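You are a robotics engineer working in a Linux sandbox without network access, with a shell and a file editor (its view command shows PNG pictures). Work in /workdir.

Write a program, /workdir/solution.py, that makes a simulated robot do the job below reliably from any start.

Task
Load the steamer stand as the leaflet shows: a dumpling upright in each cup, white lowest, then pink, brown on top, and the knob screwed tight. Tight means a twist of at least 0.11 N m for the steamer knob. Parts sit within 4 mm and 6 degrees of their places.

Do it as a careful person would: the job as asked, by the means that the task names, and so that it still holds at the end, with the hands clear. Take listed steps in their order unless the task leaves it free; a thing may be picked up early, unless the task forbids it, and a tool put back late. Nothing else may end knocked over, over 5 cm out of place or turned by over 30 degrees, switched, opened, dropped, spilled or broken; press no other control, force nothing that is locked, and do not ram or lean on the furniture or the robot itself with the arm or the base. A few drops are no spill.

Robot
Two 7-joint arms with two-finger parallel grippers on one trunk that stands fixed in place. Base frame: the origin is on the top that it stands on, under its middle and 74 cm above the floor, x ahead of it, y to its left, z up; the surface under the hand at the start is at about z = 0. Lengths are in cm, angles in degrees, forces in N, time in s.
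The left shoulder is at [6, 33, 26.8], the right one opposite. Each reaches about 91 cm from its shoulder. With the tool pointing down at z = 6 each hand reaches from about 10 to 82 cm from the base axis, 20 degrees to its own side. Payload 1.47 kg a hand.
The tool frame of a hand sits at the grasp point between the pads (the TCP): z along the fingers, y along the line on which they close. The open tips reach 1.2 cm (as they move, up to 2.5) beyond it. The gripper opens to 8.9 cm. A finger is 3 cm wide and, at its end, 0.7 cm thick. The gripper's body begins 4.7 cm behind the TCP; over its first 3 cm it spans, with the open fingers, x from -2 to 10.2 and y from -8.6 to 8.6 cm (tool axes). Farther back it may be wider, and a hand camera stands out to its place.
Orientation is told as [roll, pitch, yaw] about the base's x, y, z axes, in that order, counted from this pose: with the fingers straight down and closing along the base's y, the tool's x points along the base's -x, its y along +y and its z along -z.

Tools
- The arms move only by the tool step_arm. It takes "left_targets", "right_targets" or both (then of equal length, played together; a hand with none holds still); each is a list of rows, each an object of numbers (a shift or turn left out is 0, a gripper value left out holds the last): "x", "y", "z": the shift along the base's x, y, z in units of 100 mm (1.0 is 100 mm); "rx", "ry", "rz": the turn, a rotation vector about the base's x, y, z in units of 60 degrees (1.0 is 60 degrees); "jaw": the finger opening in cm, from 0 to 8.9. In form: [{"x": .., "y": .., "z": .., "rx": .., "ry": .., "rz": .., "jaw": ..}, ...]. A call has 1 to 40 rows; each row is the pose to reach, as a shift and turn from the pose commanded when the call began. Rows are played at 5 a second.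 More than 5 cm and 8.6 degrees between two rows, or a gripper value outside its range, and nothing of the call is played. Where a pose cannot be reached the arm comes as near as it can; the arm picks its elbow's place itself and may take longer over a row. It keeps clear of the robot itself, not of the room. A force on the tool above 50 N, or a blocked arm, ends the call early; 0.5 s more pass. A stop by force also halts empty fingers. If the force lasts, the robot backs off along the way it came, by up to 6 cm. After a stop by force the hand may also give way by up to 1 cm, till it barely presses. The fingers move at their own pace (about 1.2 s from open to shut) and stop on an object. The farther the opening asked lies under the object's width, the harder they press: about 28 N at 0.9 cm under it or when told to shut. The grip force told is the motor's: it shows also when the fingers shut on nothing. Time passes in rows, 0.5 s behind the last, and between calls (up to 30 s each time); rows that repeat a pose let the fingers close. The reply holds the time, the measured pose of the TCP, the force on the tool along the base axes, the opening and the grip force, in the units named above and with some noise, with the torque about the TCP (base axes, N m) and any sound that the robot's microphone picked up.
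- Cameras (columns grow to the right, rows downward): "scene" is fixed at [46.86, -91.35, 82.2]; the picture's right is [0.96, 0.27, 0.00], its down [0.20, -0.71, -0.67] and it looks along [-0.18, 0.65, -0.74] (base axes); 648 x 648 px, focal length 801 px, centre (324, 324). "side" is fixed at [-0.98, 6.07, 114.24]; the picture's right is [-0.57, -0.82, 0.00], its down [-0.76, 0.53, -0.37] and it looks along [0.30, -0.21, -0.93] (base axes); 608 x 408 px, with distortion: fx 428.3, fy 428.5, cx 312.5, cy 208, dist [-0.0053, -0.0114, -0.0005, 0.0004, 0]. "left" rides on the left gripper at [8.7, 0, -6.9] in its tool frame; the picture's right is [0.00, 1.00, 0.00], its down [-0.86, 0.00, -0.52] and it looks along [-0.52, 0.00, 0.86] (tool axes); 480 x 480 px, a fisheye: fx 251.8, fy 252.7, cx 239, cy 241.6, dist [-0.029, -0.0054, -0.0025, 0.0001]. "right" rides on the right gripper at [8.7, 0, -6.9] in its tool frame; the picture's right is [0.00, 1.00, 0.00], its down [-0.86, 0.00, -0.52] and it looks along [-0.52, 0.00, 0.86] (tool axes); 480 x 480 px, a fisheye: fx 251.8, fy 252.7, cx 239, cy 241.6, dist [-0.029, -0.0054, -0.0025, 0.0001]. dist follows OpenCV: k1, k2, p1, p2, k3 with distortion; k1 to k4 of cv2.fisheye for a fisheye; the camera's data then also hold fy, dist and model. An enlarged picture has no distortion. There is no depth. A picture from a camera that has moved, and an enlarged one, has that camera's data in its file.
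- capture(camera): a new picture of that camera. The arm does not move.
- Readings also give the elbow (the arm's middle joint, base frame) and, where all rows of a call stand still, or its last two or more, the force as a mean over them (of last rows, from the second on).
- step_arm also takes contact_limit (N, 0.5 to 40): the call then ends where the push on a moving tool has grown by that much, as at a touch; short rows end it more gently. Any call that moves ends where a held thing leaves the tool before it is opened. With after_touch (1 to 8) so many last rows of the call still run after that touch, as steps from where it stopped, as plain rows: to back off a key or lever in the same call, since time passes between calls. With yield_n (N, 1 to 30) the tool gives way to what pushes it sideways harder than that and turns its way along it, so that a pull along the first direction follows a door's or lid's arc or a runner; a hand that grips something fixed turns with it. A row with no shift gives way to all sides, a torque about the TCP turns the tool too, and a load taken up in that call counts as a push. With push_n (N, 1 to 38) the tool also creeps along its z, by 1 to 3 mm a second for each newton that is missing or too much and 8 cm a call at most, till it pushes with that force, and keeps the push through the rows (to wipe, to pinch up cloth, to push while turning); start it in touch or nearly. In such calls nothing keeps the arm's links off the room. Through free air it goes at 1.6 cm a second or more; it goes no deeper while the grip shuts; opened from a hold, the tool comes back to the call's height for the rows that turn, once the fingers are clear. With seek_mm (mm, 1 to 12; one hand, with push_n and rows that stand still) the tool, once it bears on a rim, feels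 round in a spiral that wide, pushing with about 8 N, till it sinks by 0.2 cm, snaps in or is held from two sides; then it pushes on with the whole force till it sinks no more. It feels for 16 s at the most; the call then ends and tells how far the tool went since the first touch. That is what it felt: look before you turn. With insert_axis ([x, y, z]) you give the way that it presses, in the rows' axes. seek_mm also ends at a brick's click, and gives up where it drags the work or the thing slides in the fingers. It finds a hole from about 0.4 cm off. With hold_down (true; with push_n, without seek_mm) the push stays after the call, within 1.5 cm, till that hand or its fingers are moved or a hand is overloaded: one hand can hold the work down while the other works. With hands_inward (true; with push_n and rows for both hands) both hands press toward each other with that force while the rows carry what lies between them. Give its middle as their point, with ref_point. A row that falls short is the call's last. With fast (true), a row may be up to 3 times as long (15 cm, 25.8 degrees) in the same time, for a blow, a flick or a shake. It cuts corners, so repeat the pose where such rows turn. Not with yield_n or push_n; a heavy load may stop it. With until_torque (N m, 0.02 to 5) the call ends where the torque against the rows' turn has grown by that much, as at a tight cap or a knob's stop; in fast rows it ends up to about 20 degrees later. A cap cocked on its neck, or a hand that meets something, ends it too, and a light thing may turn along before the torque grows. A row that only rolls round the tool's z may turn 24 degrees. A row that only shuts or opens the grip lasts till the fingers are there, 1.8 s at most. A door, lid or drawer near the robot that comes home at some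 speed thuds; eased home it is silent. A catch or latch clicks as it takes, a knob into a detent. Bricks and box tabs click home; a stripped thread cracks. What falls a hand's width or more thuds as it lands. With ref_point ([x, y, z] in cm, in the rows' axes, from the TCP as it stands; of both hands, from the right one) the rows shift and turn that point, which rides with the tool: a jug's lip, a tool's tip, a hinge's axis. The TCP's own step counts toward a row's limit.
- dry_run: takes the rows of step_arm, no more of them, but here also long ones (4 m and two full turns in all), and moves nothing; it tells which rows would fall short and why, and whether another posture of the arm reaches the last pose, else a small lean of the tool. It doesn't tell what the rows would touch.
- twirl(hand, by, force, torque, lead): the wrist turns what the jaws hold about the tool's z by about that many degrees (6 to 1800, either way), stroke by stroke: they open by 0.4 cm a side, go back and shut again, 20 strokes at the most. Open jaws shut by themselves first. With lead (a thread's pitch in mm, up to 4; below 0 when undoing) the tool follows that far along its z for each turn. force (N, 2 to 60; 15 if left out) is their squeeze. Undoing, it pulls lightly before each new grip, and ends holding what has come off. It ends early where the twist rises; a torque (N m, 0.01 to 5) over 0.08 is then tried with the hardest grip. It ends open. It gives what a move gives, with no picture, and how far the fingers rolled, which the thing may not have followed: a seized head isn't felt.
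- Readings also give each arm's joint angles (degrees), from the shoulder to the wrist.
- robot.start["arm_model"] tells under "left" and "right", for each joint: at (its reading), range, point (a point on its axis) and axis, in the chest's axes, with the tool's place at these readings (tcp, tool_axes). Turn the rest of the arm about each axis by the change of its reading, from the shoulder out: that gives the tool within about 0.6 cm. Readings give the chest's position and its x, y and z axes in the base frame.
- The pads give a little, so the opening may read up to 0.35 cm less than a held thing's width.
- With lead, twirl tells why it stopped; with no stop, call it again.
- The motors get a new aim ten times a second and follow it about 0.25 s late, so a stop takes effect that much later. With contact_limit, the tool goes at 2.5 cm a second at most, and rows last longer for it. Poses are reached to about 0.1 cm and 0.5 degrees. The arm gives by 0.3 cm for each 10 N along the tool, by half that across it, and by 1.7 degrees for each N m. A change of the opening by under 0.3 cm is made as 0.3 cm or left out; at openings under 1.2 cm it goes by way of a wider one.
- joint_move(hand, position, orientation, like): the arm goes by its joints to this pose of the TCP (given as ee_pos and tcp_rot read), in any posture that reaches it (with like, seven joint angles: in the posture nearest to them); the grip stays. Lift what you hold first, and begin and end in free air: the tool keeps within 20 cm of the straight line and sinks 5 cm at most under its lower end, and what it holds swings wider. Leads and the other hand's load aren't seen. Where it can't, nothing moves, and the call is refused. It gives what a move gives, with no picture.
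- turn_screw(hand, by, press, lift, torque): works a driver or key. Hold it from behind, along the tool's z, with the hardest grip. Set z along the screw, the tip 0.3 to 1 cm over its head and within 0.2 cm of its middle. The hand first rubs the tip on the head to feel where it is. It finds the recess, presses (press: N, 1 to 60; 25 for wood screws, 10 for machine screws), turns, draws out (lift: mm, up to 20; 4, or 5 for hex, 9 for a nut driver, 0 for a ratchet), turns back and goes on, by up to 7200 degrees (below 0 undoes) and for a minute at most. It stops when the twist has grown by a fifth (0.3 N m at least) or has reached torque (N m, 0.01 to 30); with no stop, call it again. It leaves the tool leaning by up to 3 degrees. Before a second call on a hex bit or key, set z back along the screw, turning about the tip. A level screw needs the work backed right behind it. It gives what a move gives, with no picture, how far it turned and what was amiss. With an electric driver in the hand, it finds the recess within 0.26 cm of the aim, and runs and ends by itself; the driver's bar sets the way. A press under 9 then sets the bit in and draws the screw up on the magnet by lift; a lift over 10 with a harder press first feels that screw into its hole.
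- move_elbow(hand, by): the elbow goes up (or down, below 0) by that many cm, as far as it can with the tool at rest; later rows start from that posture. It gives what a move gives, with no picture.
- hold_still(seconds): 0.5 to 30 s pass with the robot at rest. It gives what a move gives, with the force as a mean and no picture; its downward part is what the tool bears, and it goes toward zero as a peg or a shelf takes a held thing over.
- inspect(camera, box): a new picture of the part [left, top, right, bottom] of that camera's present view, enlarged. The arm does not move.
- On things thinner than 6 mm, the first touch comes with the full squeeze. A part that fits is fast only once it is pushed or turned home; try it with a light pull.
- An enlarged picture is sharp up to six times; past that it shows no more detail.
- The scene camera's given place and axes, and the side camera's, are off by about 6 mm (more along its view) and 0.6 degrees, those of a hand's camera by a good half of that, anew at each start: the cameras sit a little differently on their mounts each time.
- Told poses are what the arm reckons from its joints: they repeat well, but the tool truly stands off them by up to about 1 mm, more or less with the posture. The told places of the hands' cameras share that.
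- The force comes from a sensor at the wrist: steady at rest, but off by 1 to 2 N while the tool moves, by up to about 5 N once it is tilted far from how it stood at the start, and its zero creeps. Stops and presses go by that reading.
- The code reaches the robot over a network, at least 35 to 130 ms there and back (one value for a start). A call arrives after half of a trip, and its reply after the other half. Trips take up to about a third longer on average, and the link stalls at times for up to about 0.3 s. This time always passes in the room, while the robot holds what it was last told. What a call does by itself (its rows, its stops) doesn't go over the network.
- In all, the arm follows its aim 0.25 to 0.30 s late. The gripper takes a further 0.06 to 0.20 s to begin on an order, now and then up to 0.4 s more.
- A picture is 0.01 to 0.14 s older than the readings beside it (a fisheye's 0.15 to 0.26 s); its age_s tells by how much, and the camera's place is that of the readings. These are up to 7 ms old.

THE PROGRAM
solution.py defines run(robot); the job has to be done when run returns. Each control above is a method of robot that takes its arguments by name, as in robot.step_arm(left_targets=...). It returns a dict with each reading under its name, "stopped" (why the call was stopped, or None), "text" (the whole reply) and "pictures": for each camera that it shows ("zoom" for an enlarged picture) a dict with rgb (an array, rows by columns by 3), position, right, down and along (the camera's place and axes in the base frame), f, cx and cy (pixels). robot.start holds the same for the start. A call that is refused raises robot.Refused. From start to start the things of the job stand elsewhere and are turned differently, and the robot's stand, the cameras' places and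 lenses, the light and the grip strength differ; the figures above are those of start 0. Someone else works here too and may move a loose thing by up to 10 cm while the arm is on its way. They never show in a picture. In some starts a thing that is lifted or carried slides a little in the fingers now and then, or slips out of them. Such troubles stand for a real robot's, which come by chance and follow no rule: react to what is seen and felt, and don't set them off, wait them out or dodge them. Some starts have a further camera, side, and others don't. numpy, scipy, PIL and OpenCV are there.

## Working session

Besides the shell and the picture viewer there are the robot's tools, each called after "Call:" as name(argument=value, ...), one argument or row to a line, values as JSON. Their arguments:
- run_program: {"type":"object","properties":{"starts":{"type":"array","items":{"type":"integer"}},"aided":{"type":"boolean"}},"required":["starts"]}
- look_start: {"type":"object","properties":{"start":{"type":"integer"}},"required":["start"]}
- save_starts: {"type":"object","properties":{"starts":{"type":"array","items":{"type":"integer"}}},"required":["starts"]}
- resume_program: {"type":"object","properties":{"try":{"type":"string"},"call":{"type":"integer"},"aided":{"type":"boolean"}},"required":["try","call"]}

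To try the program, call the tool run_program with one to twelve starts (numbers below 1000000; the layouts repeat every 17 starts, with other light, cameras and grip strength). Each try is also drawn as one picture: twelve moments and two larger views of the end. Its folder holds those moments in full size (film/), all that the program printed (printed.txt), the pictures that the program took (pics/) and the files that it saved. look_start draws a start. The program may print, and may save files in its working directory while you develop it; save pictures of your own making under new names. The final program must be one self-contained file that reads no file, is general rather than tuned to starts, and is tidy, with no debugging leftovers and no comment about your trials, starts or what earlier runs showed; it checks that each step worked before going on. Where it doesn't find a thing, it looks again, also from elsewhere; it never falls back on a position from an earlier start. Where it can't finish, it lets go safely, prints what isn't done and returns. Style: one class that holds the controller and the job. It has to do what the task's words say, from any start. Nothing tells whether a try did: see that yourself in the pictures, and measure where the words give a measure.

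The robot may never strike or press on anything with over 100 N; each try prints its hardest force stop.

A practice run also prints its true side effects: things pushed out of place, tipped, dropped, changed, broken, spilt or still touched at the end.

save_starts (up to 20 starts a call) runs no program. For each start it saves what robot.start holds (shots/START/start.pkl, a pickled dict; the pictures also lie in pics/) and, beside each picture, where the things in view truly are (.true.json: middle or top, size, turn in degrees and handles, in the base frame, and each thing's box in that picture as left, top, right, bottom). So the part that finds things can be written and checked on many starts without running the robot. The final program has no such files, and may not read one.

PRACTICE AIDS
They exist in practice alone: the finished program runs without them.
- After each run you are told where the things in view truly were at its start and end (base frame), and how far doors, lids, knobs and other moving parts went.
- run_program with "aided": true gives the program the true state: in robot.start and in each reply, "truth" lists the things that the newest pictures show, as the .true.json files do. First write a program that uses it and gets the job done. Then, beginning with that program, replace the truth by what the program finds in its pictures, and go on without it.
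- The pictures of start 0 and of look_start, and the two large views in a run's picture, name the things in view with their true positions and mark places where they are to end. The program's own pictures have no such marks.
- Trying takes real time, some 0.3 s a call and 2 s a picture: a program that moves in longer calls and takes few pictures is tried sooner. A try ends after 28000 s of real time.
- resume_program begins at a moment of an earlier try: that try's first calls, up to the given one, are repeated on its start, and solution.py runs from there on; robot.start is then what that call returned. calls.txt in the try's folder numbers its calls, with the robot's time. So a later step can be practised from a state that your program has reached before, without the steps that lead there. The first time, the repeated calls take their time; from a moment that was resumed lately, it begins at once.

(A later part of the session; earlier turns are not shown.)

```bash
cd /workdir && cat src/70_look.py src/80_map.py
```

```text
    # ------------------------------------------------------------------ pictures

    def as_view(self, picture):
        """A picture of the working hand's camera with its corrected pose and its edges."""
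        told = np.array([picture["right"], picture["down"], picture["along"]])
        view = dict(told=(np.array(picture["position"]), Rotation.from_matrix(told).as_matrix()),
                    focal=np.array([picture["f"], picture.get("fy", picture["f"])]),
                    centre=np.array([picture["cx"], picture["cy"]]), fisheye=picture.get("dist"),
                    rgb=picture["rgb"], tool=self.pose(self.hand), opening=self.opening(self.hand),
                    joints={hand: self.joints(hand) for hand in self.arm}, **edge_field(tones(picture["rgb"])))
        return self.corrected(view, self.mount)

    @staticmethod
    def corrected(view, mount):
        """The view with its told pose shifted and turned by mount, in the camera's axes."""
        place, axes = view["told"]
        return dict(view, place=place + mount[:3] @ axes, axes=spun(mount[3:]) @ axes)

    def camera_at(self, place, rot):
        """The wide view that the working hand's camera has with the tool at this pose."""
        was, faced = self.wide["tool"]
        told, axes = self.wide["told"]
        carry = rot @ faced.T
        return self.corrected(dict(self.wide, told=(place + carry @ (told - was), axes @ carry.T)), self.mount)

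    def capture(self):
        return self.as_view(self.call("capture", camera=self.hand)["pictures"][self.hand])

    def enlarge(self, centre, radius):
        """A picture of a ball's worth of the scene, enlarged unless it is wide already."""
        view = self.camera_at(*self.pose(self.hand))
        sideways = np.linalg.svd([centre - view["place"]])[2][1:]
        pixels = project(view, centre + ring(radius, np.arange(0, 360, 30))[:, :2] @ sideways)
        half = max(np.ptp(pixels, axis=0).max() / 2, 30)
        if half > 135:
            return self.capture()
        middle = np.clip((pixels.min(0) + pixels.max(0)) / 2, half, np.array(view["rgb"].shape[1::-1]) - half)
        box = [int(round(v)) for v in (*(middle - half), *(middle + half))]
        return self.as_view(self.call("inspect", camera=self.hand, box=box)["pictures"]["zoom"])

    def go_and_look(self, spot, height, tilt, back=0.0, azimuths=range(0, 360, 15)):
        """Bring the camera to a height over spot, back cm aside, with the hand leaning by tilt."""
        rots = leaning(np.array(azimuths), tilt)
        was, faced = self.wide["tool"]
        eyes = np.r_[spot[:2], 0] + ring(back, azimuths, height)
        _, q = self.postures(self.hand, eyes - rots @ (faced.T @ (self.wide["told"][0] - was)), rots)
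        self.travel_to_any(self.hand, q)

    def unhidden(self, view, points, things):
        """Which points the view shows past the robot, the room and these things."""
        cover = [body_balls(thing["kind"], thing["place"], thing["rot"]) for thing in things]
        for hand, q in view["joints"].items():
            centres, radii, _ = self.arm_balls(hand, q, hand_balls(view["opening"] if hand == self.hand else 8.9))
            cover.append(np.c_[centres[0], radii])
        cover = np.vstack(cover) - [*view["place"], 0]
        cover = cover[np.linalg.norm(cover[:, :3], axis=1) > cover[:, 3] + 1.5]
        away, sight = np.linalg.norm(cover[:, :3], axis=1), unit(points - view["place"])
        along, length = sight @ cover[:, :3].T, np.linalg.norm(points - view["place"], axis=-1, keepdims=True)
        hit = (along > 0) & (along < length) & (away ** 2 - along ** 2 < (cover[:, 3] + 0.02 * away) ** 2)
        way = points[..., None, :] - sight[..., None, :] * np.minimum(np.arange(0, 25, 4.0), length)[..., None]
        return ~hit.any(-1) & (self.gap_to_room(way).min(-1) > -0.5) & in_picture(view, points)

    # ------------------------------------------------------------------ measuring

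    def fit(self, thing, views, freedom, reach, calibrate=False):
        """Fit a thing's outline to the edges in views: its foot, its axes and the mean agreement.

        The columns of freedom are the likely shifts and turns (6 rows), about its foot. With
        calibrate, the camera's place on its mount is fitted too.
        """
        others = [other for other in self.things if other is not thing and other["kind"] != "stand"
                  and other.get("tier", 9) >= thing.get("tier", 0) + (other["kind"] == "plate")]
        loose = np.array([0.4, 0.4, 0.7, 0.4, 0.4, 0.4] if calibrate else [])
        x = np.zeros(len(loose) + freedom.shape[1])

        def unpack(x):
            change = freedom @ x[len(loose):]
            mount = self.mount + x[:6] * loose if calibrate else self.mount
            foot, rot = thing["place"] + change[:3], spun(change[3:]) @ thing["rot"]
            seen = [self.corrected(view, mount) for view in views]
            return mount, foot, rot, [(view, *outline(thing["kind"], foot, rot, view["place"])) for view in seen]

        def misfit(x):
            off = np.concatenate([((project(view, points) - pixels) * normals).sum(1) for (view, points, _), (pixels, normals, _)
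                                  in zip(unpack(x)[3], edges)]) * 3 / reach
            return np.r_[weights * np.sign(off) * np.sqrt(np.log1p(off ** 2)), x * 0.7]

        while reach > 0.1:
            edges = [nearest_edges(*shown, reach) for shown in unpack(x)[3]]
            visible = np.concatenate([self.unhidden(view, points, others) for view, points, _ in unpack(x)[3]])
            weights = visible * np.concatenate([weight for *_, weight in edges])
            x = least_squares(misfit, x, method="lm", diff_step=1e-4, max_nfev=150).x
            reach *= 0.7
        self.mount, foot, rot, shown = unpack(x)
        support = np.concatenate([np.max([agreement(view, points + nudge, tangents) for nudge in
                                          np.outer([-0.06, 0, 0.06], [1, 1, 1])[:, None] * unit(np.cross(tangents, points - view["place"]))], 0)
                                  for view, points, tangents in shown])
        return foot, rot, (support * visible).sum() / max(visible.sum(), 0.25 * len(visible))

    def slide(self, thing, view, reach, yaws=(0,)):
        """The thing shifted over the table, and turned, to where its outline suits the view best."""
        shifts = grid((-reach, reach + 0.01), (-reach, reach + 0.01), 0.1).reshape(-1, 1, 3)
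        best = (-9, thing)
        for yaw in yaws:
            rot = turn(2, yaw) @ thing["rot"]
            points, tangents = outline(thing["kind"], thing["place"], rot, view["place"])
            keep = in_picture(view, points)
            if keep.any():
                score = agreement(view, points[keep] + shifts, tangents[keep]).mean(1)
                if score.max() > best[0]:
                    best = score.max(), dict(thing, place=thing["place"] + shifts[score.argmax(), 0], rot=rot)
        return best[1]

    def measure(self, thing, view=None, reach=1.0, yaws=(0,)):
        """Look at a standing thing and bring its pose up to date; False if it is not there."""
        size = {"plate": PLATE_RADIUS, "stand": FOOT_RADIUS}.get(thing["kind"], 2.2)
        view = view or self.enlarge(thing["place"] + 1.4 * UP, size + reach)
        before = dict(thing)
        thing.update(self.slide(thing, view, reach, yaws))
        freedom = np.diag([0.5, 0.5, 0.02, 0, 0, 10])[:, [0, 1, 2, 5] if thing["kind"] == "plate" else [0, 1]]
        thing["place"], thing["rot"], support = self.fit(thing, [view], freedom, 0.3)
        self.note("measure", thing, view, support)
        if support < 0.45:
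            thing.update(before)
        return support >= 0.45

    def measure_held(self, view=None, standing=False):
        """Look at the thing in the fingers and bring its pose there up to date; False if it is gone."""
        thing, (tool, axes) = self.held, self.pose(self.hand)
        thing["place"], thing["rot"] = self.held_pose()
        plate = thing["kind"] == "plate"
        view = view or self.enlarge(thing["place"] + 1.5 * UP, 9 if plate else 3)
        pinch = tool + axes[:, 2] * 1.5 - thing["place"]
        turns = [(axes[:, 1], 3 if plate else 2)] + [(axes[:, 0], 0.5), (thing["rot"][:, 2], 3)] * plate
        level = np.cross(axes[:, 1], UP)
        shifts = [0.1 * axes[:, 1]] + ([0.2 * level, 0.2 * UP] if plate else [0.2 * level] if standing else [0.3 * UP])
        freedom = np.array([np.r_[shift, 0, 0, 0] for shift in shifts]
                           + [np.r_[np.cross(pinch, axis * np.radians(size)), axis * size] for axis, size in turns]).T
        foot, rot, support = self.fit(thing, [view], freedom, 0.6)
        self.note("held", dict(thing, place=foot, rot=rot), view, support)
        if support >= 0.4:
            thing.update(place=foot, rot=rot, in_hand=((foot - tool) @ axes, axes.T @ rot))
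        return support >= 0.4

    def note(self, *what):
        pass

    def calibrate(self):
        """Find how the camera sits on its mount, from a plate seen from several sides."""
        plate = min(self.loose("plate"), key=lambda thing: apart(thing["place"], (34, -12)), default=None)
        if plate is None:
            raise Setback("no plate is in sight")
        views, toward = [], heading(self.arm[self.hand]["points"][0] - plate["place"])
        for height, tilt, back, side, spread in ((26, -20, -3, 0, 180), (23, 0, 9, -110, 30), (23, 0, 9, 0, 30),
                                                 (23, 0, 9, 110, 30), (16, 35, 16, 0, 180)):
            try:
                self.go_and_look(plate["place"], height, tilt, back, toward + side + np.arange(-spread, spread + 1, 15))
            except Setback:
                continue
            self.settle()
            views.append(self.enlarge(plate["place"] + DECK * UP, PLATE_RADIUS + 1))
        if len(views) < 3:
            raise Setback("the camera cannot be brought round a plate")
        self.mount = np.zeros(6)
        plate["place"], plate["rot"], support = self.fit(plate, views, np.diag([1, 1, 0.01, 0, 0, 10])[:, [0, 1, 2, 5]], 1.1, True)
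        self.note("calibrate", plate, views, support)
        if support < 0.5:
            self.mount = np.zeros(6)
            raise Setback("the plate did not stay still while the camera was calibrated")

    # ------------------------------------------------------------------ mapping the table

    def survey(self, scatter=0.0):
        """Wide pictures of the whole table from above."""
        views = []
        for eye in ((20, -5), (42, -5), (36, -33), (38, -56), (16, -58)):
            try:
                self.go_and_look(eye + self.rng.uniform(-scatter, scatter, 2), 46 - scatter, -20)
            except Setback:
                continue
            views.append(self.capture())
        if not views:
            raise Setback("the arm cannot get above the table")
        return views

    def map_room(self, views):
        """Find the leaflet and the counter, and with them the wall and the shelf."""
        def best(kind, places, yaws):
            places, found = places.reshape(-1, 1, 3), []
            for rot in turn(2, yaws):
                points, tangents = outline(kind, places, rot, None)
                score = sum((agreement(view, points, tangents) * in_picture(view, points)).mean(1) for view in views)
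                found.append((score.max(), places[score.argmax(), 0], rot))
            score, place, rot = max(found, key=lambda row: row[0])
            if score < 0.9:
                raise Setback("the %s was not found" % kind)
            return place, rot

        x, y, _ = best("leaflet", grid((45, 66), (-75, -20), 0.4), [0])[0]
        leaflet = best("leaflet", grid((x - 2, x + 2), (y - 2, y + 2), 0.2), np.arange(-5, 5.1))
        x, y, _ = best("counter", grid((5, 25), (-100, -45), 0.3), [0])[0]
        wall = leaflet[0][0] + LEAFLET_RISE[0] + 3.5
        self.leaflet = leaflet
        self.blocks = MAST + [((wall, -300, 0), (200, 300, 200)), ((x - 0.3, -300, 0), (200, y + 0.1, COUNTER_TOP + 0.2)),
                              ((wall - 26, -300, 44), (200, y - 3, 200))]

    def overhead(self, views, z):
        """The views laid over each other on the level z: edge directions, and colours against the table's."""
        field = tone = total = 0
        cells, coarse = MAP + z * UP, MAP[2::5, 2::5] + z * UP
        stack = [thing for thing in self.things if "tier" in thing and thing["place"][2] > z]
        for view in views:
            view = self.corrected(view, self.mount)
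            weight = self.unhidden(view, coarse, stack) * np.clip(unit(view["place"] - coarse)[..., 2] - 0.55, 0, 1) ** 2
            weight = cv2.resize(weight.astype(np.float32), MAP.shape[1::-1])[..., None]
            seen = tones(sample(view["rgb"], project(view, cells)))
            if (weight > 0.02).any():
                field = field + edge_field(seen)["direction"] * weight
                tone = tone + (seen - np.median(seen[weight[..., 0] > 0.02], 0)) * weight
                total = total + weight
        return field / (total + 0.005), tone / (total + 1e-6)

    def map_things(self, views):
        """Find the stand, the tray and everything that is not on the stand yet."""
        def turned(field, cell):
            window = cv2.getRectSubPix(field[..., 0], (91, 91), (float(cell[1]), float(cell[0]))), cv2.getRectSubPix(
                field[..., 1], (91, 91), (float(cell[1]), float(cell[0])))
            rots = turn(2, np.arange(0, 90, 3.0))
            cups = circles(*[(x, y, 0, CUP_RADIUS, 60) for x, y, _ in CUPS])
            return max(rots, key=lambda rot: match(np.dstack(window), cups[0] @ rot.T, cups[1] @ rot.T)[45, 45])

        def discs_in(field, circle):
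            bases = [np.zeros(3)] + [arm["points"][0] for arm in self.arm.values()]
            return [cell for cell in peaks(match(field, *circle), 4, 0.48) if min(apart(MAP[cell], base) for base in bases) > 10]

        rim = circles((0, 0, 0, PLATE_RADIUS - 0.05, 200))
        top = self.plates[-1] if self.plates else None
        field = self.overhead(views, top["place"][2] + DECK if top else FOOT_TOP)[0]
        cells = discs_in(field, rim if top else circles((0, 0, 0, FOOT_RADIUS, 200)))
        if top:
            cells = sorted((cell for cell in cells if apart(MAP[cell], top["place"]) < 12),
                           key=lambda cell: apart(MAP[cell], top["place"]))
        if not cells:
            raise Setback("the stand was not found")
        if top:
            spin = wrap(heading(turned(field, cells[0])[:, 0]) - heading(top["rot"][:, 0]), 90)
            self.shift_stack(top["place"], MAP[cells[0]], spin if abs(spin) > 4 else 0)
        else:
            self.stand = dict(kind="stand", place=MAP[cells[0]], rot=np.eye(3), tier=-1)
            self.things = [self.stand]
        self.things = [thing for thing in self.things if "tier" in thing]

        field, tone = self.overhead(views, DECK)
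        for cell in discs_in(field, rim):
            if len(self.plates) + len(self.loose("plate")) < 3 and apart(MAP[cell], self.stand["place"]) > 8:
                self.things.append(dict(kind="plate", place=MAP[cell], rot=turned(field, cell)))
        discs = [(thing["place"], PLATE_RADIUS if thing["kind"] == "plate" else FOOT_RADIUS)
                 for thing in self.things if thing["kind"] in EDGES]
        border = max(place[1] + radius for place, radius in discs) if self.border is None else self.border

        self.tray = None
        leaf = cv2.morphologyEx((tone[..., 1] < -0.3).astype(np.uint8), cv2.MORPH_OPEN, np.ones((5, 5)))
        count, labels, stats, _ = cv2.connectedComponentsWithStats(leaf)
        if count > 1 and stats[1:, 4].max() * MAP_PITCH ** 2 > 200:
            centre, size, yaw = cv2.minAreaRect(MAP[labels == 1 + stats[1:, 4].argmax()][:, :2].astype(np.float32))
            self.tray = np.r_[centre, 0], turn(2, yaw + 90 * (size[1] > size[0]))

        score = np.maximum(*[match(field, *circles((0, 0, 0, radius, 48))) for radius in (1.5, 1.72)])
        tone = cv2.GaussianBlur(tone, (0, 0), 0.55 / MAP_PITCH)
        for cell in peaks(score, 2, 0.4):
            kind, off = likeness(tone[cell])
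            if (off < 2.2 - 0.9 * (score[cell] < 0.55) and MAP[cell][1] < border
                    and all(apart(MAP[cell], place) > radius + 0.3 for place, radius in discs)
                    and sum(thing["kind"] == kind for thing in self.things) < (1 if kind == "knob" else 4)):
                self.things.append(dict(kind=kind, place=self.on_ground(MAP[cell]), rot=np.eye(3)))
        self.note("map", views)

    def fence_off(self):
        """Whatever stands to the left of the steamer's parts belongs to someone else: keep off it."""
        if len(self.loose("plate")) < 3:
            raise Setback("not all plates are in sight")
        self.border = max(plate["place"][1] for plate in self.loose("plate")) + PLATE_RADIUS + 0.5
        self.blocks = self.blocks + [((8, self.border, 0), (80, 200, 9)), ((self.leaflet[0][0], self.border + 3, 0), (80, 200, 27))]
        self.clutter = HUB_TOP

    def on_ground(self, place):
        """The place at the height of what lies under it."""
        return np.r_[place[:2], TRAY_FLOOR if self.tray and self.outside_tray(place) < -1 else 0]

    def loose(self, kind):
        return [thing for thing in self.things if thing["kind"] == kind and "tier" not in thing]

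    def shift_stack(self, was, now, spin, but=None):
        """Move the stand and its load as its axis went from was to now and it turned by spin."""
        for thing in self.things:
            if "tier" in thing and thing is not but:
                thing["place"] = np.r_[now[:2], was[2]] + turn(2, spin) @ (thing["place"] - was)
                thing["rot"] = turn(2, spin) @ thing["rot"]
```

```bash
cd /workdir && cat src/90_job.py; cat dev/dbg.py dev/e8.py dev/build.sh
```

```text
    # ------------------------------------------------------------------ handling

    @staticmethod
    def grip(tilt, height, x, z):
        """An upright thing's foot in the tool frame when its axis passes (x, 0, z) at this height."""
        return np.array([x, 0, z]) - leaning(0, tilt).T @ UP * height

    def approaches(self, thing, tilt, offset):
        """Ways to come at a standing thing with the hand leaning by tilt."""
        rise = 7 * UP
        if thing["kind"] in PROFILES and self.gap_to_pedestal(thing["place"] + 5 * UP) < 3.2:
            rise = rise + 4.5 * unit((thing["place"] - self.arm[self.hand]["points"][0]) * [1, 1, 0])
        return self.stations(thing["place"], offset, leaning(AZIMUTHS, tilt), rise, JAWS[thing["kind"]][0], thing["kind"], [thing])

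    def hover(self, ways):
        """Go to the top of the best of these ways that the arm can get to."""
        for way in sorted(ways, key=lambda way: way["cost"] + np.linalg.norm(way["q"] - self.joints(self.hand)) / 400)[:4]:
            if self.travel(self.hand, way["q"]):
                self.settle()
                return way
        raise Setback("the arm finds no way there")

    def gripping(self, kind):
        """Whether the fingers feel as they do on this kind of thing."""
        least, most = JAWS[kind][3]
        return least < self.opening(self.hand) < most and self.state[self.hand + "_grasp_force"] > 1.0

    def close_on(self, thing, way):
        """Bring the fingers down round a thing and close them."""
        goal = thing["place"] - way["rot"] @ way["offset"]
        if self.glide(goal, way["rot"], pace=0.5, rest=1, contact_limit=4):
            raise Setback("the fingers met something on their way to the %s" % thing["kind"])
        self.set_jaw(JAWS[thing["kind"]][1])
        self.note("gripped", thing)
        if not self.gripping(thing["kind"]):
            raise Setback("the fingers did not get hold of the %s" % thing["kind"])

    def pick(self, thing, plan):
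        """Take a thing along one of the ways that plan() offers."""
        self.set_jaw(JAWS[thing["kind"]][0])
        for _ in range(3):
            was = thing["place"]
            way = self.hover(plan())
            self.locate(thing, reach=1.2)
            if apart(was, thing["place"]) < 0.8:
                break
        self.glide(thing["place"] - way["rot"] @ way["offset"] + way["rise"] / 2, way["rot"], rest=3)
        self.locate(thing, reach=0.4)
        self.close_on(thing, way)
        tool, axes = self.pose(self.hand)
        thing["in_hand"] = (thing["place"] - tool) @ axes, axes.T @ thing["rot"]
        self.held = thing
        self.check_held(standing=True)
        self.shift(way["rise"] / 10, pace=0.2)
        self.shift(way["rise"] * 0.9, pace=1.2, rest=2)
        self.check_held()

    def locate(self, thing, view=None, reach=1.0):
        if not self.measure(thing, view, reach, (-3, 0, 3) if thing["kind"] == "plate" else (0,)):
            raise Setback("the %s is not where it was" % thing["kind"])

    def check_held(self, view=None, standing=False):
        if not (self.gripping(self.held["kind"]) and self.measure_held(view, standing)):
            raise Setback("the %s has slipped in the fingers" % self.held["kind"])

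    def carrying(self, foot, rise, yaws=AZIMUTHS, slack=0.15):
        """Ways to set the held thing down upright at foot, turned to one of the yaws."""
        (offset, rot), kind = self.held["in_hand"], self.held["kind"]
        return self.stations(foot, offset, turn(2, yaws) @ rot.T, rise * UP, JAWS[kind][2], kind, slack=slack)

    def hold_at(self, foot, yaw=None, **options):
        """Bring the held thing's foot to a place, upright, and turned to yaw if one is given."""
        offset, rot = self.held["in_hand"]
        now = self.pose(self.hand)[1] @ rot
        righted = Rotation.align_vectors(UP, now[:, 2])[0].as_matrix() @ now
        if yaw is not None:
            righted = turn(2, wrap(yaw - heading(righted[:, 0]), 90)) @ righted
        return self.glide(foot - righted @ rot.T @ offset, righted @ rot.T, **options)

    def held_pose(self):
        (tool, axes), (offset, rot) = self.pose(self.hand), self.held["in_hand"]
        return tool + axes @ offset, axes @ rot

    def let_go(self, foot):
        """Open the fingers; the thing is then taken to stand at foot."""
        thing = self.held
        thing.update(place=foot, rot=turn(2, heading(self.held_pose()[1][:, 0])))
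        self.held = None
        self.set_jaw(JAWS[thing["kind"]][2])

    def put_down(self):
        """Set the held thing upright on a free spot of the table."""
        radius = PLATE_RADIUS if self.held["kind"] == "plate" else 4.5
        spots = grid((24, 52), (-76, self.border), 1.5).reshape(-1, 3)
        cost = crowding(self.elbow_room(spots) - radius - 0.5, 3) + np.linalg.norm(spots - self.pose(self.hand)[0], axis=1) / 40
        if self.tray:
            cost += 99 * (self.outside_tray(spots) < 0)
        for k in np.argsort(cost)[:60:6]:
            ways = self.carrying(spots[k], 6) if cost[k] < 99 else []
            if ways:
                self.hover(ways)
                self.check_held()
                if not self.hold_at(spots[k] + 0.1 * UP, pace=0.4, rest=1, contact_limit=3) or self.held_pose()[0][2] < 0.6:
                    self.let_go(spots[k])
                    self.shift(6 * UP, pace=1.2)
                    return
                self.shift(6 * UP, pace=1.2)
        raise Setback("no free spot was found for the %s" % self.held["kind"])

    def top(self):
        return self.plates[-1] if self.plates else self.stand

    def stack(self):
        return [thing for thing in self.things if "tier" in thing]

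    def measure_stack(self, view=None):
        """Look at the top of the stack and bring the poses of all its parts up to date."""
        top = self.top()
        was, faced = top["place"], heading(top["rot"][:, 0])
        if not self.measure(top, view, 0.8):
            raise Setback("the stand is not where it was")
        top["place"][2] = was[2]
        self.shift_stack(was, top["place"], wrap(heading(top["rot"][:, 0]) - faced), but=top)

    def nearest_loose(self, kind, place):
        if not self.loose(kind):
            raise Setback("no loose %s is in sight" % kind)
        return min(self.loose(kind), key=lambda thing: apart(thing["place"], place))

    # ------------------------------------------------------------------ the job

    def make_room(self):
        """Set the stand a little aside if a plate on it would meet the arm's base or a loose thing."""
        here = self.stand["place"]
        if self.elbow_room(here, self.stack()) > PLATE_RADIUS + 0.6:
            return
        spots = here + grid((-4, 4.1), (-4, 4.1), 0.25).reshape(-1, 3)
        shifts = np.linalg.norm(spots - here, axis=1)
        merit = np.minimum(self.elbow_room(spots, self.stack()), PLATE_RADIUS + 1.4) - 0.3 * shifts - 99 * (shifts > 4)
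        aside = spots[merit.argmax()] - here
        offset, opening = self.grip(25, ROD_TOP - 2.5, 0, 1.0), JAWS["stand"][0]
        self.set_jaw(opening)
        way = self.hover(self.stations(here, offset, leaning(AZIMUTHS, 25), 6 * UP + aside / 2, opening, "stand", [self.stand]))
        self.measure_stack()
        self.glide(self.stand["place"] - way["rot"] @ offset + 5 * UP, way["rot"])
        self.close_on(self.stand, way)
        start = self.pose(self.hand)[0]
        self.shift(0.3 * UP)
        self.shift(aside, pace=0.4, contact_limit=8)
        self.shift(-0.3 * UP, rest=1)
        self.shift_stack(self.stand["place"], self.stand["place"] + self.pose(self.hand)[0] - start, 0)
        self.set_jaw(opening)
        self.shift(6 * UP, rest=2)
        self.measure_stack()

    def add_plate(self):
        """Thread a plate onto the rod, its cups over those of the plate below, and lower it to its seat."""
        self.make_room()
        seat = COLLAR_TOP + len(self.plates) * HUB_TOP
        rise, offset = ROD_TOP + 1.0 - seat, self.grip(37, 4.05, -0.3, 1.0)
        onto = self.stations(self.stand["place"] + seat * UP, offset, leaning(AZIMUTHS, 37), rise * UP, JAWS["plate"][2], "plate")
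        plate = self.nearest_loose("plate", self.stand["place"])

        def plan():
            ways = []
            for way in self.approaches(plate, 37, offset):
                costs = [last["cost"] for last in onto if not self.plates or abs(wrap(heading(
                    (last["rot"] @ way["rot"].T @ plate["rot"])[:, 0]) - heading(self.top()["rot"][:, 0]), 90)) <= 5]
                if costs:
                    ways.append(dict(way, cost=way["cost"] + min(costs)))
            return ways

        self.pick(plate, plan)
        yaws = heading(self.top()["rot"][:, 0]) + np.arange(0, 360, 90 if self.plates else 10)
        self.hover(self.carrying(self.stand["place"] + seat * UP, rise, yaws))
        for _ in range(3):
            view = self.capture()
            self.check_held(view)
            self.measure_stack(view)
            off = apart(plate["place"], self.stand["place"])
            self.hold_at(self.stand["place"] + (ROD_TOP + 0.7) * UP, yaws[0] if self.plates else None, rest=3)
            if off < 0.15:
                break
        for _ in range(4):
            self.shift((seat - 0.3 - self.held_pose()[0][2]) * UP, pace=0.5, contact_limit=5)
            self.note("down", plate, self.held_pose()[0])
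            if self.held_pose()[0][2] < seat + 0.25:
                break
        else:
            raise Setback("the plate does not slide down the rod")
        self.let_go(self.stand["place"] + seat * UP)
        plate["tier"] = len(self.plates)
        self.plates.append(plate)
        self.shift(rise * UP, rest=2)
        self.measure_stack()

    def seat(self, cup):
        return self.top()["place"] + self.top()["rot"] @ CUPS[cup]

    def add_dumpling(self, colour, cup):
        """Set a dumpling upright in a cup of the top plate."""
        rise, drop = ROD_TOP + 0.5 - self.seat(cup)[2], 0.55 * UP
        dumpling = self.nearest_loose(colour, self.seat(cup))

        def plan():
            ways = []
            for tilt, extra in ((20, 0), (14, 0), (27, 0.5), (33, 1)):
                offset = self.grip(tilt, 0.85, 0.85, 2.45)
                onto = self.stations(self.seat(cup) + drop, offset, leaning(AZIMUTHS, tilt), rise * UP, JAWS[colour][2], colour, slack=-0.35)
                if onto:
                    ways += [dict(way, cost=way["cost"] + onto[0]["cost"] + extra) for way in self.approaches(dumpling, tilt, offset)]
                if any(way["cost"] < 6 for way in ways):
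                    break
            return ways

        self.pick(dumpling, plan)
        self.hover(self.carrying(self.seat(cup) + drop, rise, slack=-0.5))
        self.measure_stack()
        self.hold_at(self.seat(cup) + 4 * UP, rest=2)
        self.check_held()
        self.measure_stack(self.capture())
        self.hold_at(self.seat(cup) + 2 * UP)
        self.hold_at(self.seat(cup) + drop, pace=0.4, rest=1, contact_limit=4)
        self.note("lowered", dumpling, self.seat(cup), self.held_pose()[0])
        self.let_go(self.seat(cup))
        dumpling.update(tier=self.top()["tier"], cup=cup)
        self.shift(4 * UP, pace=1.0)
        self.shift((rise - 4) * UP, rest=2)
        self.note("placed", dumpling, self.seat(cup))

    def fill(self, colour):
        for cup in range(4):
            if not any(thing.get("cup") == cup for thing in self.stack() if thing["kind"] == colour):
                self.add_dumpling(colour, cup)
        self.note("filled")

    def get_bearings(self, scatter):
        """Map the table; the first time, also map the room and calibrate the camera."""
        self.travel("left", PARKED)
        views = self.survey(scatter)
        if self.border is None:
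            self.map_room(views)
            self.map_things(views)
            self.clutter = 9.0
            self.calibrate()
            self.map_room(views)
        self.map_things(views)
        if self.border is None:
            self.fence_off()

    def back_off(self):
        """Get the hand clear and empty after a setback."""
        self.settle()
        if self.held is not None and not self.gripping(self.held["kind"]):
            self.things = [thing for thing in self.things if thing is not self.held]
            self.held = None
        if self.held is None:
            self.set_jaw(min(self.opening(self.hand) + 0.9, 8.9))
        place = self.pose(self.hand)[0]
        height = ROD_TOP + 6 if self.stand and apart(place, self.stand["place"]) < 11 else 11
        if place[2] < height:
            self.step(self.rows((height - place[2]) * UP, pace=1.0))
        if self.held is not None:
            self.put_down()

    def work(self):
        for attempt in range(8):
            try:
                if attempt:
                    self.back_off()
                self.get_bearings(min(2.0 * attempt, 6))
                for tier, colour in enumerate(COLOURS):
                    if len(self.plates) == tier:
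                        self.add_plate()
                    if len(self.plates) == tier + 1:
                        self.fill(colour)
                self.add_knob()
                return
            except (Setback, self.robot.Refused) as trouble:
                print("Setback: %s." % trouble)


import pickle, time
np.set_printoptions(precision=2, suppress=True, linewidth=190)
_out = open('log.txt', 'w'); _print = print
def print(*a, **k):
    _print(*a, file=_out, flush=True)
    if str(a[0]).startswith(('Setback', 'Not', 'The')): _print(str(a[0])[:110])


class Dev(Steamer):
    log = []; calls = 0

    def true_of(s, thing):
        name = {'plate': 'steamer plate', 'stand': 'steamer stand'}.get(thing['kind'], thing['kind'])
        L = [t for t in s.state.get('truth') or [] if name in t['name']]
        c = thing['place'] + thing['rot'][:, 2] * {'plate': 2.3, 'stand': 8.1, 'knob': 1.3}.get(thing['kind'], 1.6)
        return c, min(L, key=lambda t: np.linalg.norm(t['centre'] - c), default=None)

    def truth(s, thing):
        c, t = s.true_of(thing)
        if not t: return 'tilt %.0f' % tilt_of(thing['rot'])
        y = ' dyaw %.0f' % wrap(heading(thing['rot'][:, 0]) - t['yaw'], 90) if thing['kind'] == 'plate' else ''
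        return 'est-true %s tilt %.0f/%s%s' % (c - t['centre'], tilt_of(thing['rot']), t['tilt'], y)

    def slim(s, v):
        return {k: cv2.imencode('.jpg', x, [1, 96, cv2.IMWRITE_JPEG_SAMPLING_FACTOR, cv2.IMWRITE_JPEG_SAMPLING_FACTOR_444])[1] if k == 'rgb' else x for k, x in v.items() if k not in ('energy', 'direction')}

    def keep(s, what, thing, views, **k):
        s.log.append(dict(what=what, thing=thing and dict(thing), views=[s.slim(v) for v in views], things=[dict(t) for t in s.things if t is not thing and t is not s.held], truth=s.state.get('truth'), mount=s.mount, blocks=s.blocks, leaflet=s.leaflet, tray=s.tray, border=s.border, t=s.state['t'], **k))

    def note(s, what, *a):
        d = s.state; head = '%6.1f c%d %-8s' % (d['t'], s.calls, what)
        if what in ('measure', 'held'):
            print(head, '#%d' % len(s.log), a[0]['kind'], a[0]['place'], 'sup %.2f' % a[2], s.truth(a[0])); s.keep(what, a[0], [a[1]], support=a[2])
        elif what == 'calibrate': print(head, s.mount, len(a[1]), 'sup %.2f' % a[2], s.truth(a[0]))
        elif what == 'map':
            print(head, '#%d' % len(s.log), len(s.things), 'counter', np.array(s.blocks[3][1][1]), 'leaflet', s.leaflet[0][:2], ' '.join('%s(%.0f,%.0f)' % (t['kind'][:2], *t['place'][:2]) for t in s.things if 'tier' not in t or t is s.stand))
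            s.keep(what, None, a[0])
        elif what == 'placed':
            c, t = s.true_of(a[0]); P = s.true_of(s.top())[1]
            if t and P:
                cups = np.array(P['centre']) + CUPS @ turn(2, P['yaw']).T; off = min((t['centre'] - cups)[:, :2], key=np.linalg.norm); R = s.pose('right')[1]
                print(head, 'off %.2f' % np.linalg.norm(off), 'out %.2f side %.2f' % (off @ np.cross(R[:, 1], UP)[:2], off @ R[:2, 1]), 'tilt', t['tilt'], 'z', t['centre'][2])
        elif what == 'filled':
            try:
                s.go_and_look(s.stand['place'], s.top()['place'][2] + 27, -20, -3); s.settle()
                print(head, '#%d' % len(s.log)); s.keep(what, s.top(), [s.enlarge(s.top()['place'] + 2 * UP, 9)])
            except Setback: print(head, 'no view')
        else:
            print(head, a[0]['kind'] if a and isinstance(a[0], dict) else '', *[x for x in a if not isinstance(x, dict)], 'w', d['right_opening'], 'g', d['right_grasp_force'], 'F', d['right_contact_force'], 'T', d['right_ft_torque'])

    def save(s, name='state.pkl'):
        pickle.dump({k: v for k, v in s.__dict__.items() if k not in ('robot', 'state')} | dict(st={k: v for k, v in s.state.items() if k != 'pictures'}), open(name, 'wb'))
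        print('SAVED', name, 't', s.state['t'], 'call', s.calls)

    @classmethod
    def load(c, robot, path):
        s = c.__new__(c); d = pickle.load(open(path, 'rb')); s.__dict__.update(d); s.robot = robot; s.state = dict(d['st']); s.state.update(robot.start); return s

    def dump(s):
        pickle.dump(s.log, open('log.pkl', 'wb')); print('cpu', time.process_time())

    def call(s, name, **a):
        try: r = Steamer.call(s, name, **a)
        except s.robot.Refused as e:
            print('       REFUSED', name, str(e)[:200], s.joints('right'), np.array(a.get('like', []))); raise
        s.calls += 1
        if name == 'joint_move' and abs(s.joints(a['hand']) - a['like']).max() > 12: print('       POSTURE', s.joints(a['hand']), np.array(a['like']))
        if r.get('stopped'): print('%6.1f c%d   STOP' % (r['t'], s.calls), name, r['stopped'][:95], r['right_ee_pos'], 'w', r['right_opening'], 'g', r['right_grasp_force'])
        for l in r.get('text', '').split('\n'):
            if 'sound' in l.lower() or 'heard' in l.lower(): print('       SOUND', l[:150])
        return r

    def route(s, hand, a, b, barred, lean):
        t = time.process_time(); c = Steamer.route(s, hand, a, b, barred, lean)
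        if c is None or len(c) > 5 or time.process_time() - t > 3: print('       ROUTE', c and len(c), a, b, s.travel_gap(hand, np.array([a, b])), '%.1fs' % (time.process_time() - t))
        return c


class Dev2(Dev):
    def add_knob(s):
        s.save('loaded.pkl')
        knob = s.nearest_loose('knob', s.stand['place'])
        s.pick(knob, lambda: s.approaches(knob, 0, s.grip(0, 1.0, 0, 2.45)))
        s.hover(s.carrying(s.stand['place'] + 15 * UP, 4))
        s.check_held(); s.measure_stack(s.capture())
        s.save('knob.pkl')


def run(robot):
    s = Dev2(robot)
    try: s.work()
    finally: s.dump()
#!/bin/bash
# usage: build.sh [dev scripts...]
cd /workdir; cat src/*.py "$@" > solution.py; python -m pyflakes solution.py 2>/dev/null; python -c "import ast;ast.parse(open('solution.py').read())"
```

```bash
cd /workdir && dev/build.sh dev/dbg.py dev/e8.py && wc -l solution.py && ls runs | tail -5 && cat dev/show.py dev/fake.py dev/lib.py dev/sub.py
```

```text
1402 solution.py
022_start12
022_start3
023_start2
023_start6
023_start8
exec(open('/workdir/dev/lib.py').read())
def show(run,ids,out='/tmp/v.png',size=400,cols=3):
    L=pickle.load(open(f'/workdir/runs/{run}/log.pkl','rb')); ims=[]
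    for i in ids:
        e=L[i]; v=e['view']; t=e['thing']; k=2
        im=draw(v,outline(t['kind'],t['place'],t['rot'],v['place'])[0],k=k)
        cv2.putText(im,'%s #%d %s'%(run[-8:],i,e['what']),(5,30),0,1,(0,255,255),2); ims.append(cv2.resize(im,(size,size),interpolation=cv2.INTER_AREA))
    return ims
def sheet(ims,cols=3,out='/tmp/v.png'):
    while len(ims)%cols: ims.append(0*ims[0])
    cv2.imwrite(out,np.vstack([np.hstack(ims[i:i+cols]) for i in range(0,len(ims),cols)]))
if __name__=='__main__':
    ims=[]
    for a in sys.argv[1:]:
        r,i=a.split(':'); ims+=show(r,[int(x) for x in i.split(',')])
    sheet(ims)
exec(open('dev/t9.py').read().split("if __name__")[0]); import json
np.set_printoptions(precision=0)
def truth_of(n):
    T={}
    for f in glob.glob(f'/workdir/shots/{n}/pics/*.true.json'):
        for t in json.load(open(f))['things']: T[(t['name'],tuple(t['centre']))]=t
    return list(T.values())
KNOBS={0:(44,-17),1:(48,-46),2:(56,-45),3:(51,-36),4:(37,-38),5:(65,-42),6:(48,-23),7:(26,-43),8:(18,-32),9:(42,-45),10:(38,-22),12:(43,-37),11:(27.6,-40.7)}
class Fake(Steamer):
    jm=0; V=False; worst=0; deg=0
    def put(s,h,q):
        p,R=s.tool_at(h,np.array(q)); s.state[h+'_joint angles']=np.array(q); s.state[h+'_ee_pos']=p[0]; s.state[h+'_tcp_rot']=Rotation.from_matrix(R[0]@TOOL_DOWN).as_euler('xyz',degrees=True)
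    def call(s,name,**a):
        if name=='joint_move': s.deg+=abs(s.joints(a['hand'])-a['like']).max(); s.put(a['hand'],a['like']); s.jm+=1
        if name=='step_arm':
            r=a['right_targets'][-1]
            if 'jaw' in r: s.state['right_opening']=max(r['jaw'],1.8)
            d=np.array([r.get(k,0) for k in 'xyz'])*10
            if 'contact_limit' in a and s.held and s.held['kind']=='plate': d[2]+=0.3
            if d.any():
                tr,ok=s.follow('right',s.joints('right'),d,int(np.linalg.norm(d)/2)+1); s.put('right',tr[0,-1])
                if not ok[0] or s.joint_room('right',tr[0]).min()<-4: print('      glide trouble',tr[0,-1])
        s.state['stopped']=None
        return dict(stopped=None)
    def enlarge(s,*a): return 1
    def capture(s): return 1
    def measure(s,*a,**k): return True
    def gripping(s,k): return True
    def measure_held(s,view=None,standing=False):
        t,(p,R)=s.held,s.pose('right'); t['place'],t['rot']=p+R@t['in_hand'][0],R@t['in_hand'][1]; return True
    def hover(s,ways):
        j=s.jm; t=time.process_time(); w=Steamer.hover(s,ways)
        if s.V or w['cost']>(7 if s.held is None else 5) or s.jm-j>6 or w['q'][5]<0: print('     ','put ' if s.held else 'pick',s.pose('right')[0],'tilt %.0f'%tilt_of(w['rot']@TOOL_DOWN),'cost %.1f'%w['cost'],w['q'],'moves',s.jm-j,'%.1fs'%(time.process_time()-t))
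        return w
    def route(s,*a):
        c=Steamer.route(s,*a)
        if c is None: print('      no route',a[1],a[2],a[4])
        return c
def make(n):
    d=pickle.load(open(f'shots/{n}/start.pkl','rb')); s=Fake(types.SimpleNamespace(start=d,Refused=KeyError)); sh=SHIFT[n]
    s.put('left',PARKED); s.put('right',[0,-10,0,110,0,80,0.])
    s.things=[dict(kind=t['name'].replace('steamer ','').replace(' dumpling',''),place=np.array([*t['centre'][:2],t['foot_top_z'][0]]),rot=turn(2,t['yaw'])) for t in truth_of(n)]
    if n in KNOBS: s.things.append(dict(kind='knob',place=np.r_[KNOBS[n],0.],rot=np.eye(3)))
    s.stand=[t for t in s.things if t['kind']=='stand'][0]; s.stand['tier']=-1
    s.leaflet=np.array([54.8,-35.5+sh-(2 if n in(1,4) else 0),0]),np.eye(3); s.tray=np.array([36.5,-42.5+sh,0]),np.eye(3)
    s.blocks=MAST+[((73.3,-300,0),(200,300,200)),((11,-300,0),(200,-59.9+sh,16.9)),((47.3,-300,44),(200,-63+sh,200))]; s.fence_off(); return s
if __name__=='__main__':
  for n in map(int,sys.argv[1:]):
    s=make(n); t0=time.process_time(); print(n,len(s.things),flush=True)
    try:
        for c in COLOURS:
            s.add_plate()
            for cup in range(4):
                if s.loose(c): s.add_dumpling(c,cup)
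    except Setback as e: print('   SETBACK',e,c,cup if s.plates else '',s.held and s.held['kind'],[t['place'] for t in s.loose(c)])
    print('   moves',s.jm,'deg %.0f'%s.deg,'cpu %.0f'%(time.process_time()-t0),flush=True)
import glob,pickle,time,sys,types,os
os.environ.setdefault('OMP_NUM_THREADS','1')
exec(''.join(open(f).read() for f in sorted(glob.glob('/workdir/src/*.py'))))
sys.path.insert(0,'/workdir/dev')
from montage import mont
np.set_printoptions(precision=2,suppress=True,linewidth=170)
SHIFT={0:0,1:-20,2:0,3:-10,4:-10,5:0,6:0,7:-20,8:-20,9:-20,10:-5,11:-15,12:-20,13:0,14:-20,15:-10,16:-20}
def draw(view,pts,col=(0,255,0),im=None,k=1):
    if im is None: im=cv2.resize(view['rgb'][:,:,::-1],None,fx=k,fy=k,interpolation=cv2.INTER_CUBIC)
    for u in project(view,np.reshape(pts,(-1,3))):
        if np.isfinite(u).all() and abs(u).max()<5000: cv2.circle(im,tuple(int(x) for x in ((u+.5)*k-.5)*16),16,col,-1,cv2.LINE_AA,4)
    return im
SURV=[0,1,2,3,4,5,6,7,8,9,10,12]
def survey(s): return pickle.load(open(f'/workdir/runs/008_start{s}/survey.pkl','rb'))
def sub(p,*pairs):
    p='/workdir/'+p; t=open(p).read()
    for a,b in zip(pairs[::2],pairs[1::2]):
        assert t.count(a)==1,(p,a,t.count(a)); t=t.replace(a,b)
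    open(p,'w').write(t)
```

Call:
run_program(
  starts=[0,8,3],
  aided=true,
)

```text
start 0: the program ran to its end; ended at 542 s after 459 calls; force stops 0; side effects: ds knob is still touched; picture: runs/024_start0/film.png
truly, at the start (base frame, cm): steamer stand middle [13.7, -10.9, 8.1], turned 18.0 degrees; steamer plate middle [18.6, 13.0, 2.3], turned -64.0 degrees; white dumpling middle [12.8, -22.5, 1.6], turned 114.0 degrees; white dumpling middle [55.4, -48.2, 1.6], turned 118.0 degrees; white dumpling middle [30.7, -56.9, 1.6], turned -24.0 degrees; white dumpling middle [37.8, -35.9, 2.0], turned -145.0 degrees; steamer plate middle [47.7, 16.5, 2.3], turned -70.0 degrees; pink dumpling middle [49.7, -17.5, 1.6], turned 71.0 degrees; pink dumpling middle [27.0, -29.3, 1.6], turned -90.0 degrees; pink dumpling middle [43.8, -22.8, 1.6], turned 77.0 degrees; pink dumpling middle [37.4, -21.6, 1.6], turned -112.0 degrees; steamer plate middle [45.5, -2.2, 2.3], turned -50.0 degrees; brown dumpling middle [29.0, -40.1, 2.0], turned -43.0 degrees; brown dumpling middle [47.2, -44.2, 2.0], turned -29.0 degrees; brown dumpling middle [33.9, -46.2, 2.0], turned -96.0 degrees; brown dumpling middle [19.7, -48.8, 1.6], turned -107.0 degrees
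truly, at the end (base frame, cm): steamer stand middle [13.7, -10.9, 8.1], turned 18.0 degrees; steamer plate middle [13.7, -10.8, 3.5], turned -9.0 degrees; white dumpling middle [14.5, -6.0, 3.1], turned 114.0 degrees; white dumpling middle [18.5, -11.5, 3.1], turned -142.0 degrees; white dumpling middle [13.1, -15.4, 3.1], turned -109.0 degrees; white dumpling middle [8.9, -10.3, 3.1], turned -51.0 degrees; steamer plate middle [13.6, -10.9, 12.7], turned 86.0 degrees; pink dumpling middle [13.3, -15.6, 7.7], turned -81.0 degrees; pink dumpling middle [18.5, -11.3, 7.7], turned 4.0 degrees; pink dumpling middle [8.7, -10.3, 7.7], turned -131.0 degrees; pink dumpling middle [14.3, -6.0, 7.7], turned -73.0 degrees; steamer plate middle [13.7, -10.9, 8.1], turned -97.0 degrees; brown dumpling middle [9.0, -10.4, 12.3], turned 34.0 degrees; brown dumpling middle [14.1, -6.0, 12.3], turned 27.0 degrees; brown dumpling middle [18.4, -11.1, 12.3], turned 7.0 degrees; brown dumpling middle [13.3, -15.3, 12.3], turned -37.0 degrees

start 8: the program ran to its end; ended at 250 s after 216 calls; force stops 0; side effects: ds white1 broken; picture: runs/024_start8/film.png
truly, at the start (base frame, cm): steamer stand middle [29.1, -31.2, 8.1], turned -89.0 degrees; steamer plate middle [15.4, -12.7, 2.3], turned 179.0 degrees; white dumpling middle [27.6, -43.8, 1.6], turned -121.0 degrees; white dumpling middle [42.3, -37.3, 1.6], turned -171.0 degrees; white dumpling middle [48.1, -61.5, 2.0], turned 103.0 degrees; white dumpling middle [9.8, -60.6, 1.6], turned 60.0 degrees; steamer plate middle [48.8, -3.2, 2.3], turned -77.0 degrees; pink dumpling middle [48.6, -55.3, 2.0], turned 98.0 degrees; pink dumpling middle [27.4, -76.7, 1.6], turned 108.0 degrees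; pink dumpling middle [19.1, -46.1, 1.6], turned 6.0 degrees; pink dumpling middle [7.7, -50.3, 1.6], turned -73.0 degrees; steamer plate middle [45.5, -22.2, 2.3], turned -50.0 degrees; brown dumpling middle [28.7, -62.4, 2.0], turned 165.0 degrees; brown dumpling middle [56.0, -62.0, 1.6], turned 57.0 degrees; brown dumpling middle [34.6, -59.0, 2.0], turned -22.0 degrees; brown dumpling middle [48.6, -37.5, 1.6], turned -111.0 degrees
truly, at the end (base frame, cm): steamer stand middle [29.1, -31.2, 8.1], turned -89.0 degrees; steamer plate middle [15.4, -12.7, 2.3], turned 179.0 degrees; white dumpling middle [24.5, -29.9, 3.1], turned -55.0 degrees; white dumpling middle [30.2, -26.7, 3.1], turned -150.0 degrees; white dumpling middle [48.1, -61.5, 2.0], turned 103.0 degrees; white dumpling middle [9.8, -60.6, 1.6], turned 60.0 degrees; steamer plate middle [48.8, -3.2, 2.3], turned -77.0 degrees; pink dumpling middle [48.6, -55.3, 2.0], turned 98.0 degrees; pink dumpling middle [27.4, -76.7, 1.6], turned 108.0 degrees; pink dumpling middle [19.1, -46.1, 1.6], turned 6.0 degrees; pink dumpling middle [7.7, -50.3, 1.6], turned -73.0 degrees; steamer plate middle [29.0, -31.2, 3.5], turned -12.0 degrees; brown dumpling middle [28.7, -62.4, 2.0], turned 165.0 degrees; brown dumpling middle [56.0, -62.0, 1.6], turned 57.0 degrees; brown dumpling middle [34.6, -59.0, 2.0], turned -22.0 degrees; brown dumpling middle [48.6, -37.5, 1.6], turned -111.0 degrees
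Setback: no loose white is in sight.
Setback: no loose white is in sight.
Setback: no loose white is in sight.
Setback: no loose white is in sight.
Setback: no loose white is in sight.
Setback: no loose white is in sight.
Setback: no loose white is in sight.
Setback: no loose white is in sight.

start 3: the program ran to its end; ended at 592 s after 506 calls; force stops 0; side effects: ds knob is still touched; picture: runs/024_start3/film.png
truly, at the start (base frame, cm): steamer stand middle [17.6, -17.1, 8.1], turned -37.0 degrees; steamer plate middle [21.3, 7.2, 2.3], turned 93.0 degrees; white dumpling middle [25.7, -31.4, 1.6], turned 140.0 degrees; white dumpling middle [46.3, -29.9, 1.6], turned -114.0 degrees; white dumpling middle [32.7, -59.0, 2.0], turned -65.0 degrees; white dumpling middle [15.5, -33.3, 1.6], turned 136.0 degrees; steamer plate middle [45.8, 6.9, 2.3], turned -99.0 degrees; pink dumpling middle [57.1, -56.7, 1.6], turned -52.0 degrees; pink dumpling middle [16.3, -42.7, 1.6], turned 58.0 degrees; pink dumpling middle [36.9, -65.4, 1.6], turned -114.0 degrees; pink dumpling middle [32.2, -35.4, 1.6], turned 41.0 degrees; steamer plate middle [42.8, -13.1, 2.3], turned -55.0 degrees; brown dumpling middle [13.5, -50.4, 1.6], turned 64.0 degrees; brown dumpling middle [41.1, -58.1, 2.0], turned 38.0 degrees; brown dumpling middle [39.7, -31.2, 1.6], turned 25.0 degrees; brown dumpling middle [17.9, -60.8, 1.6], turned 160.0 degrees
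truly, at the end (base frame, cm): steamer stand middle [17.5, -17.2, 8.1], turned -37.0 degrees; steamer plate middle [17.5, -17.1, 3.5], turned 113.0 degrees; white dumpling middle [21.8, -15.1, 3.1], turned -156.0 degrees; white dumpling middle [13.0, -18.8, 3.1], turned -167.0 degrees; white dumpling middle [19.4, -21.4, 3.1], turned -141.0 degrees; white dumpling middle [15.8, -12.6, 3.1], turned 161.0 degrees; steamer plate middle [17.5, -17.1, 12.7], turned 22.0 degrees; pink dumpling middle [19.4, -21.3, 7.7], turned -142.0 degrees; pink dumpling middle [15.8, -12.6, 7.7], turned 154.0 degrees; pink dumpling middle [13.0, -18.6, 7.7], turned -87.0 degrees; pink dumpling middle [21.9, -15.2, 7.7], turned 96.0 degrees; steamer plate middle [17.5, -17.1, 8.1], turned -68.0 degrees; brown dumpling middle [19.4, -21.3, 12.3], turned 150.0 degrees; brown dumpling middle [15.5, -12.5, 12.3], turned 52.0 degrees; brown dumpling middle [13.1, -18.6, 12.3], turned 89.0 degrees; brown dumpling middle [21.9, -15.2, 12.3], turned -156.0 degrees
Setback: the white is not where it was.
```

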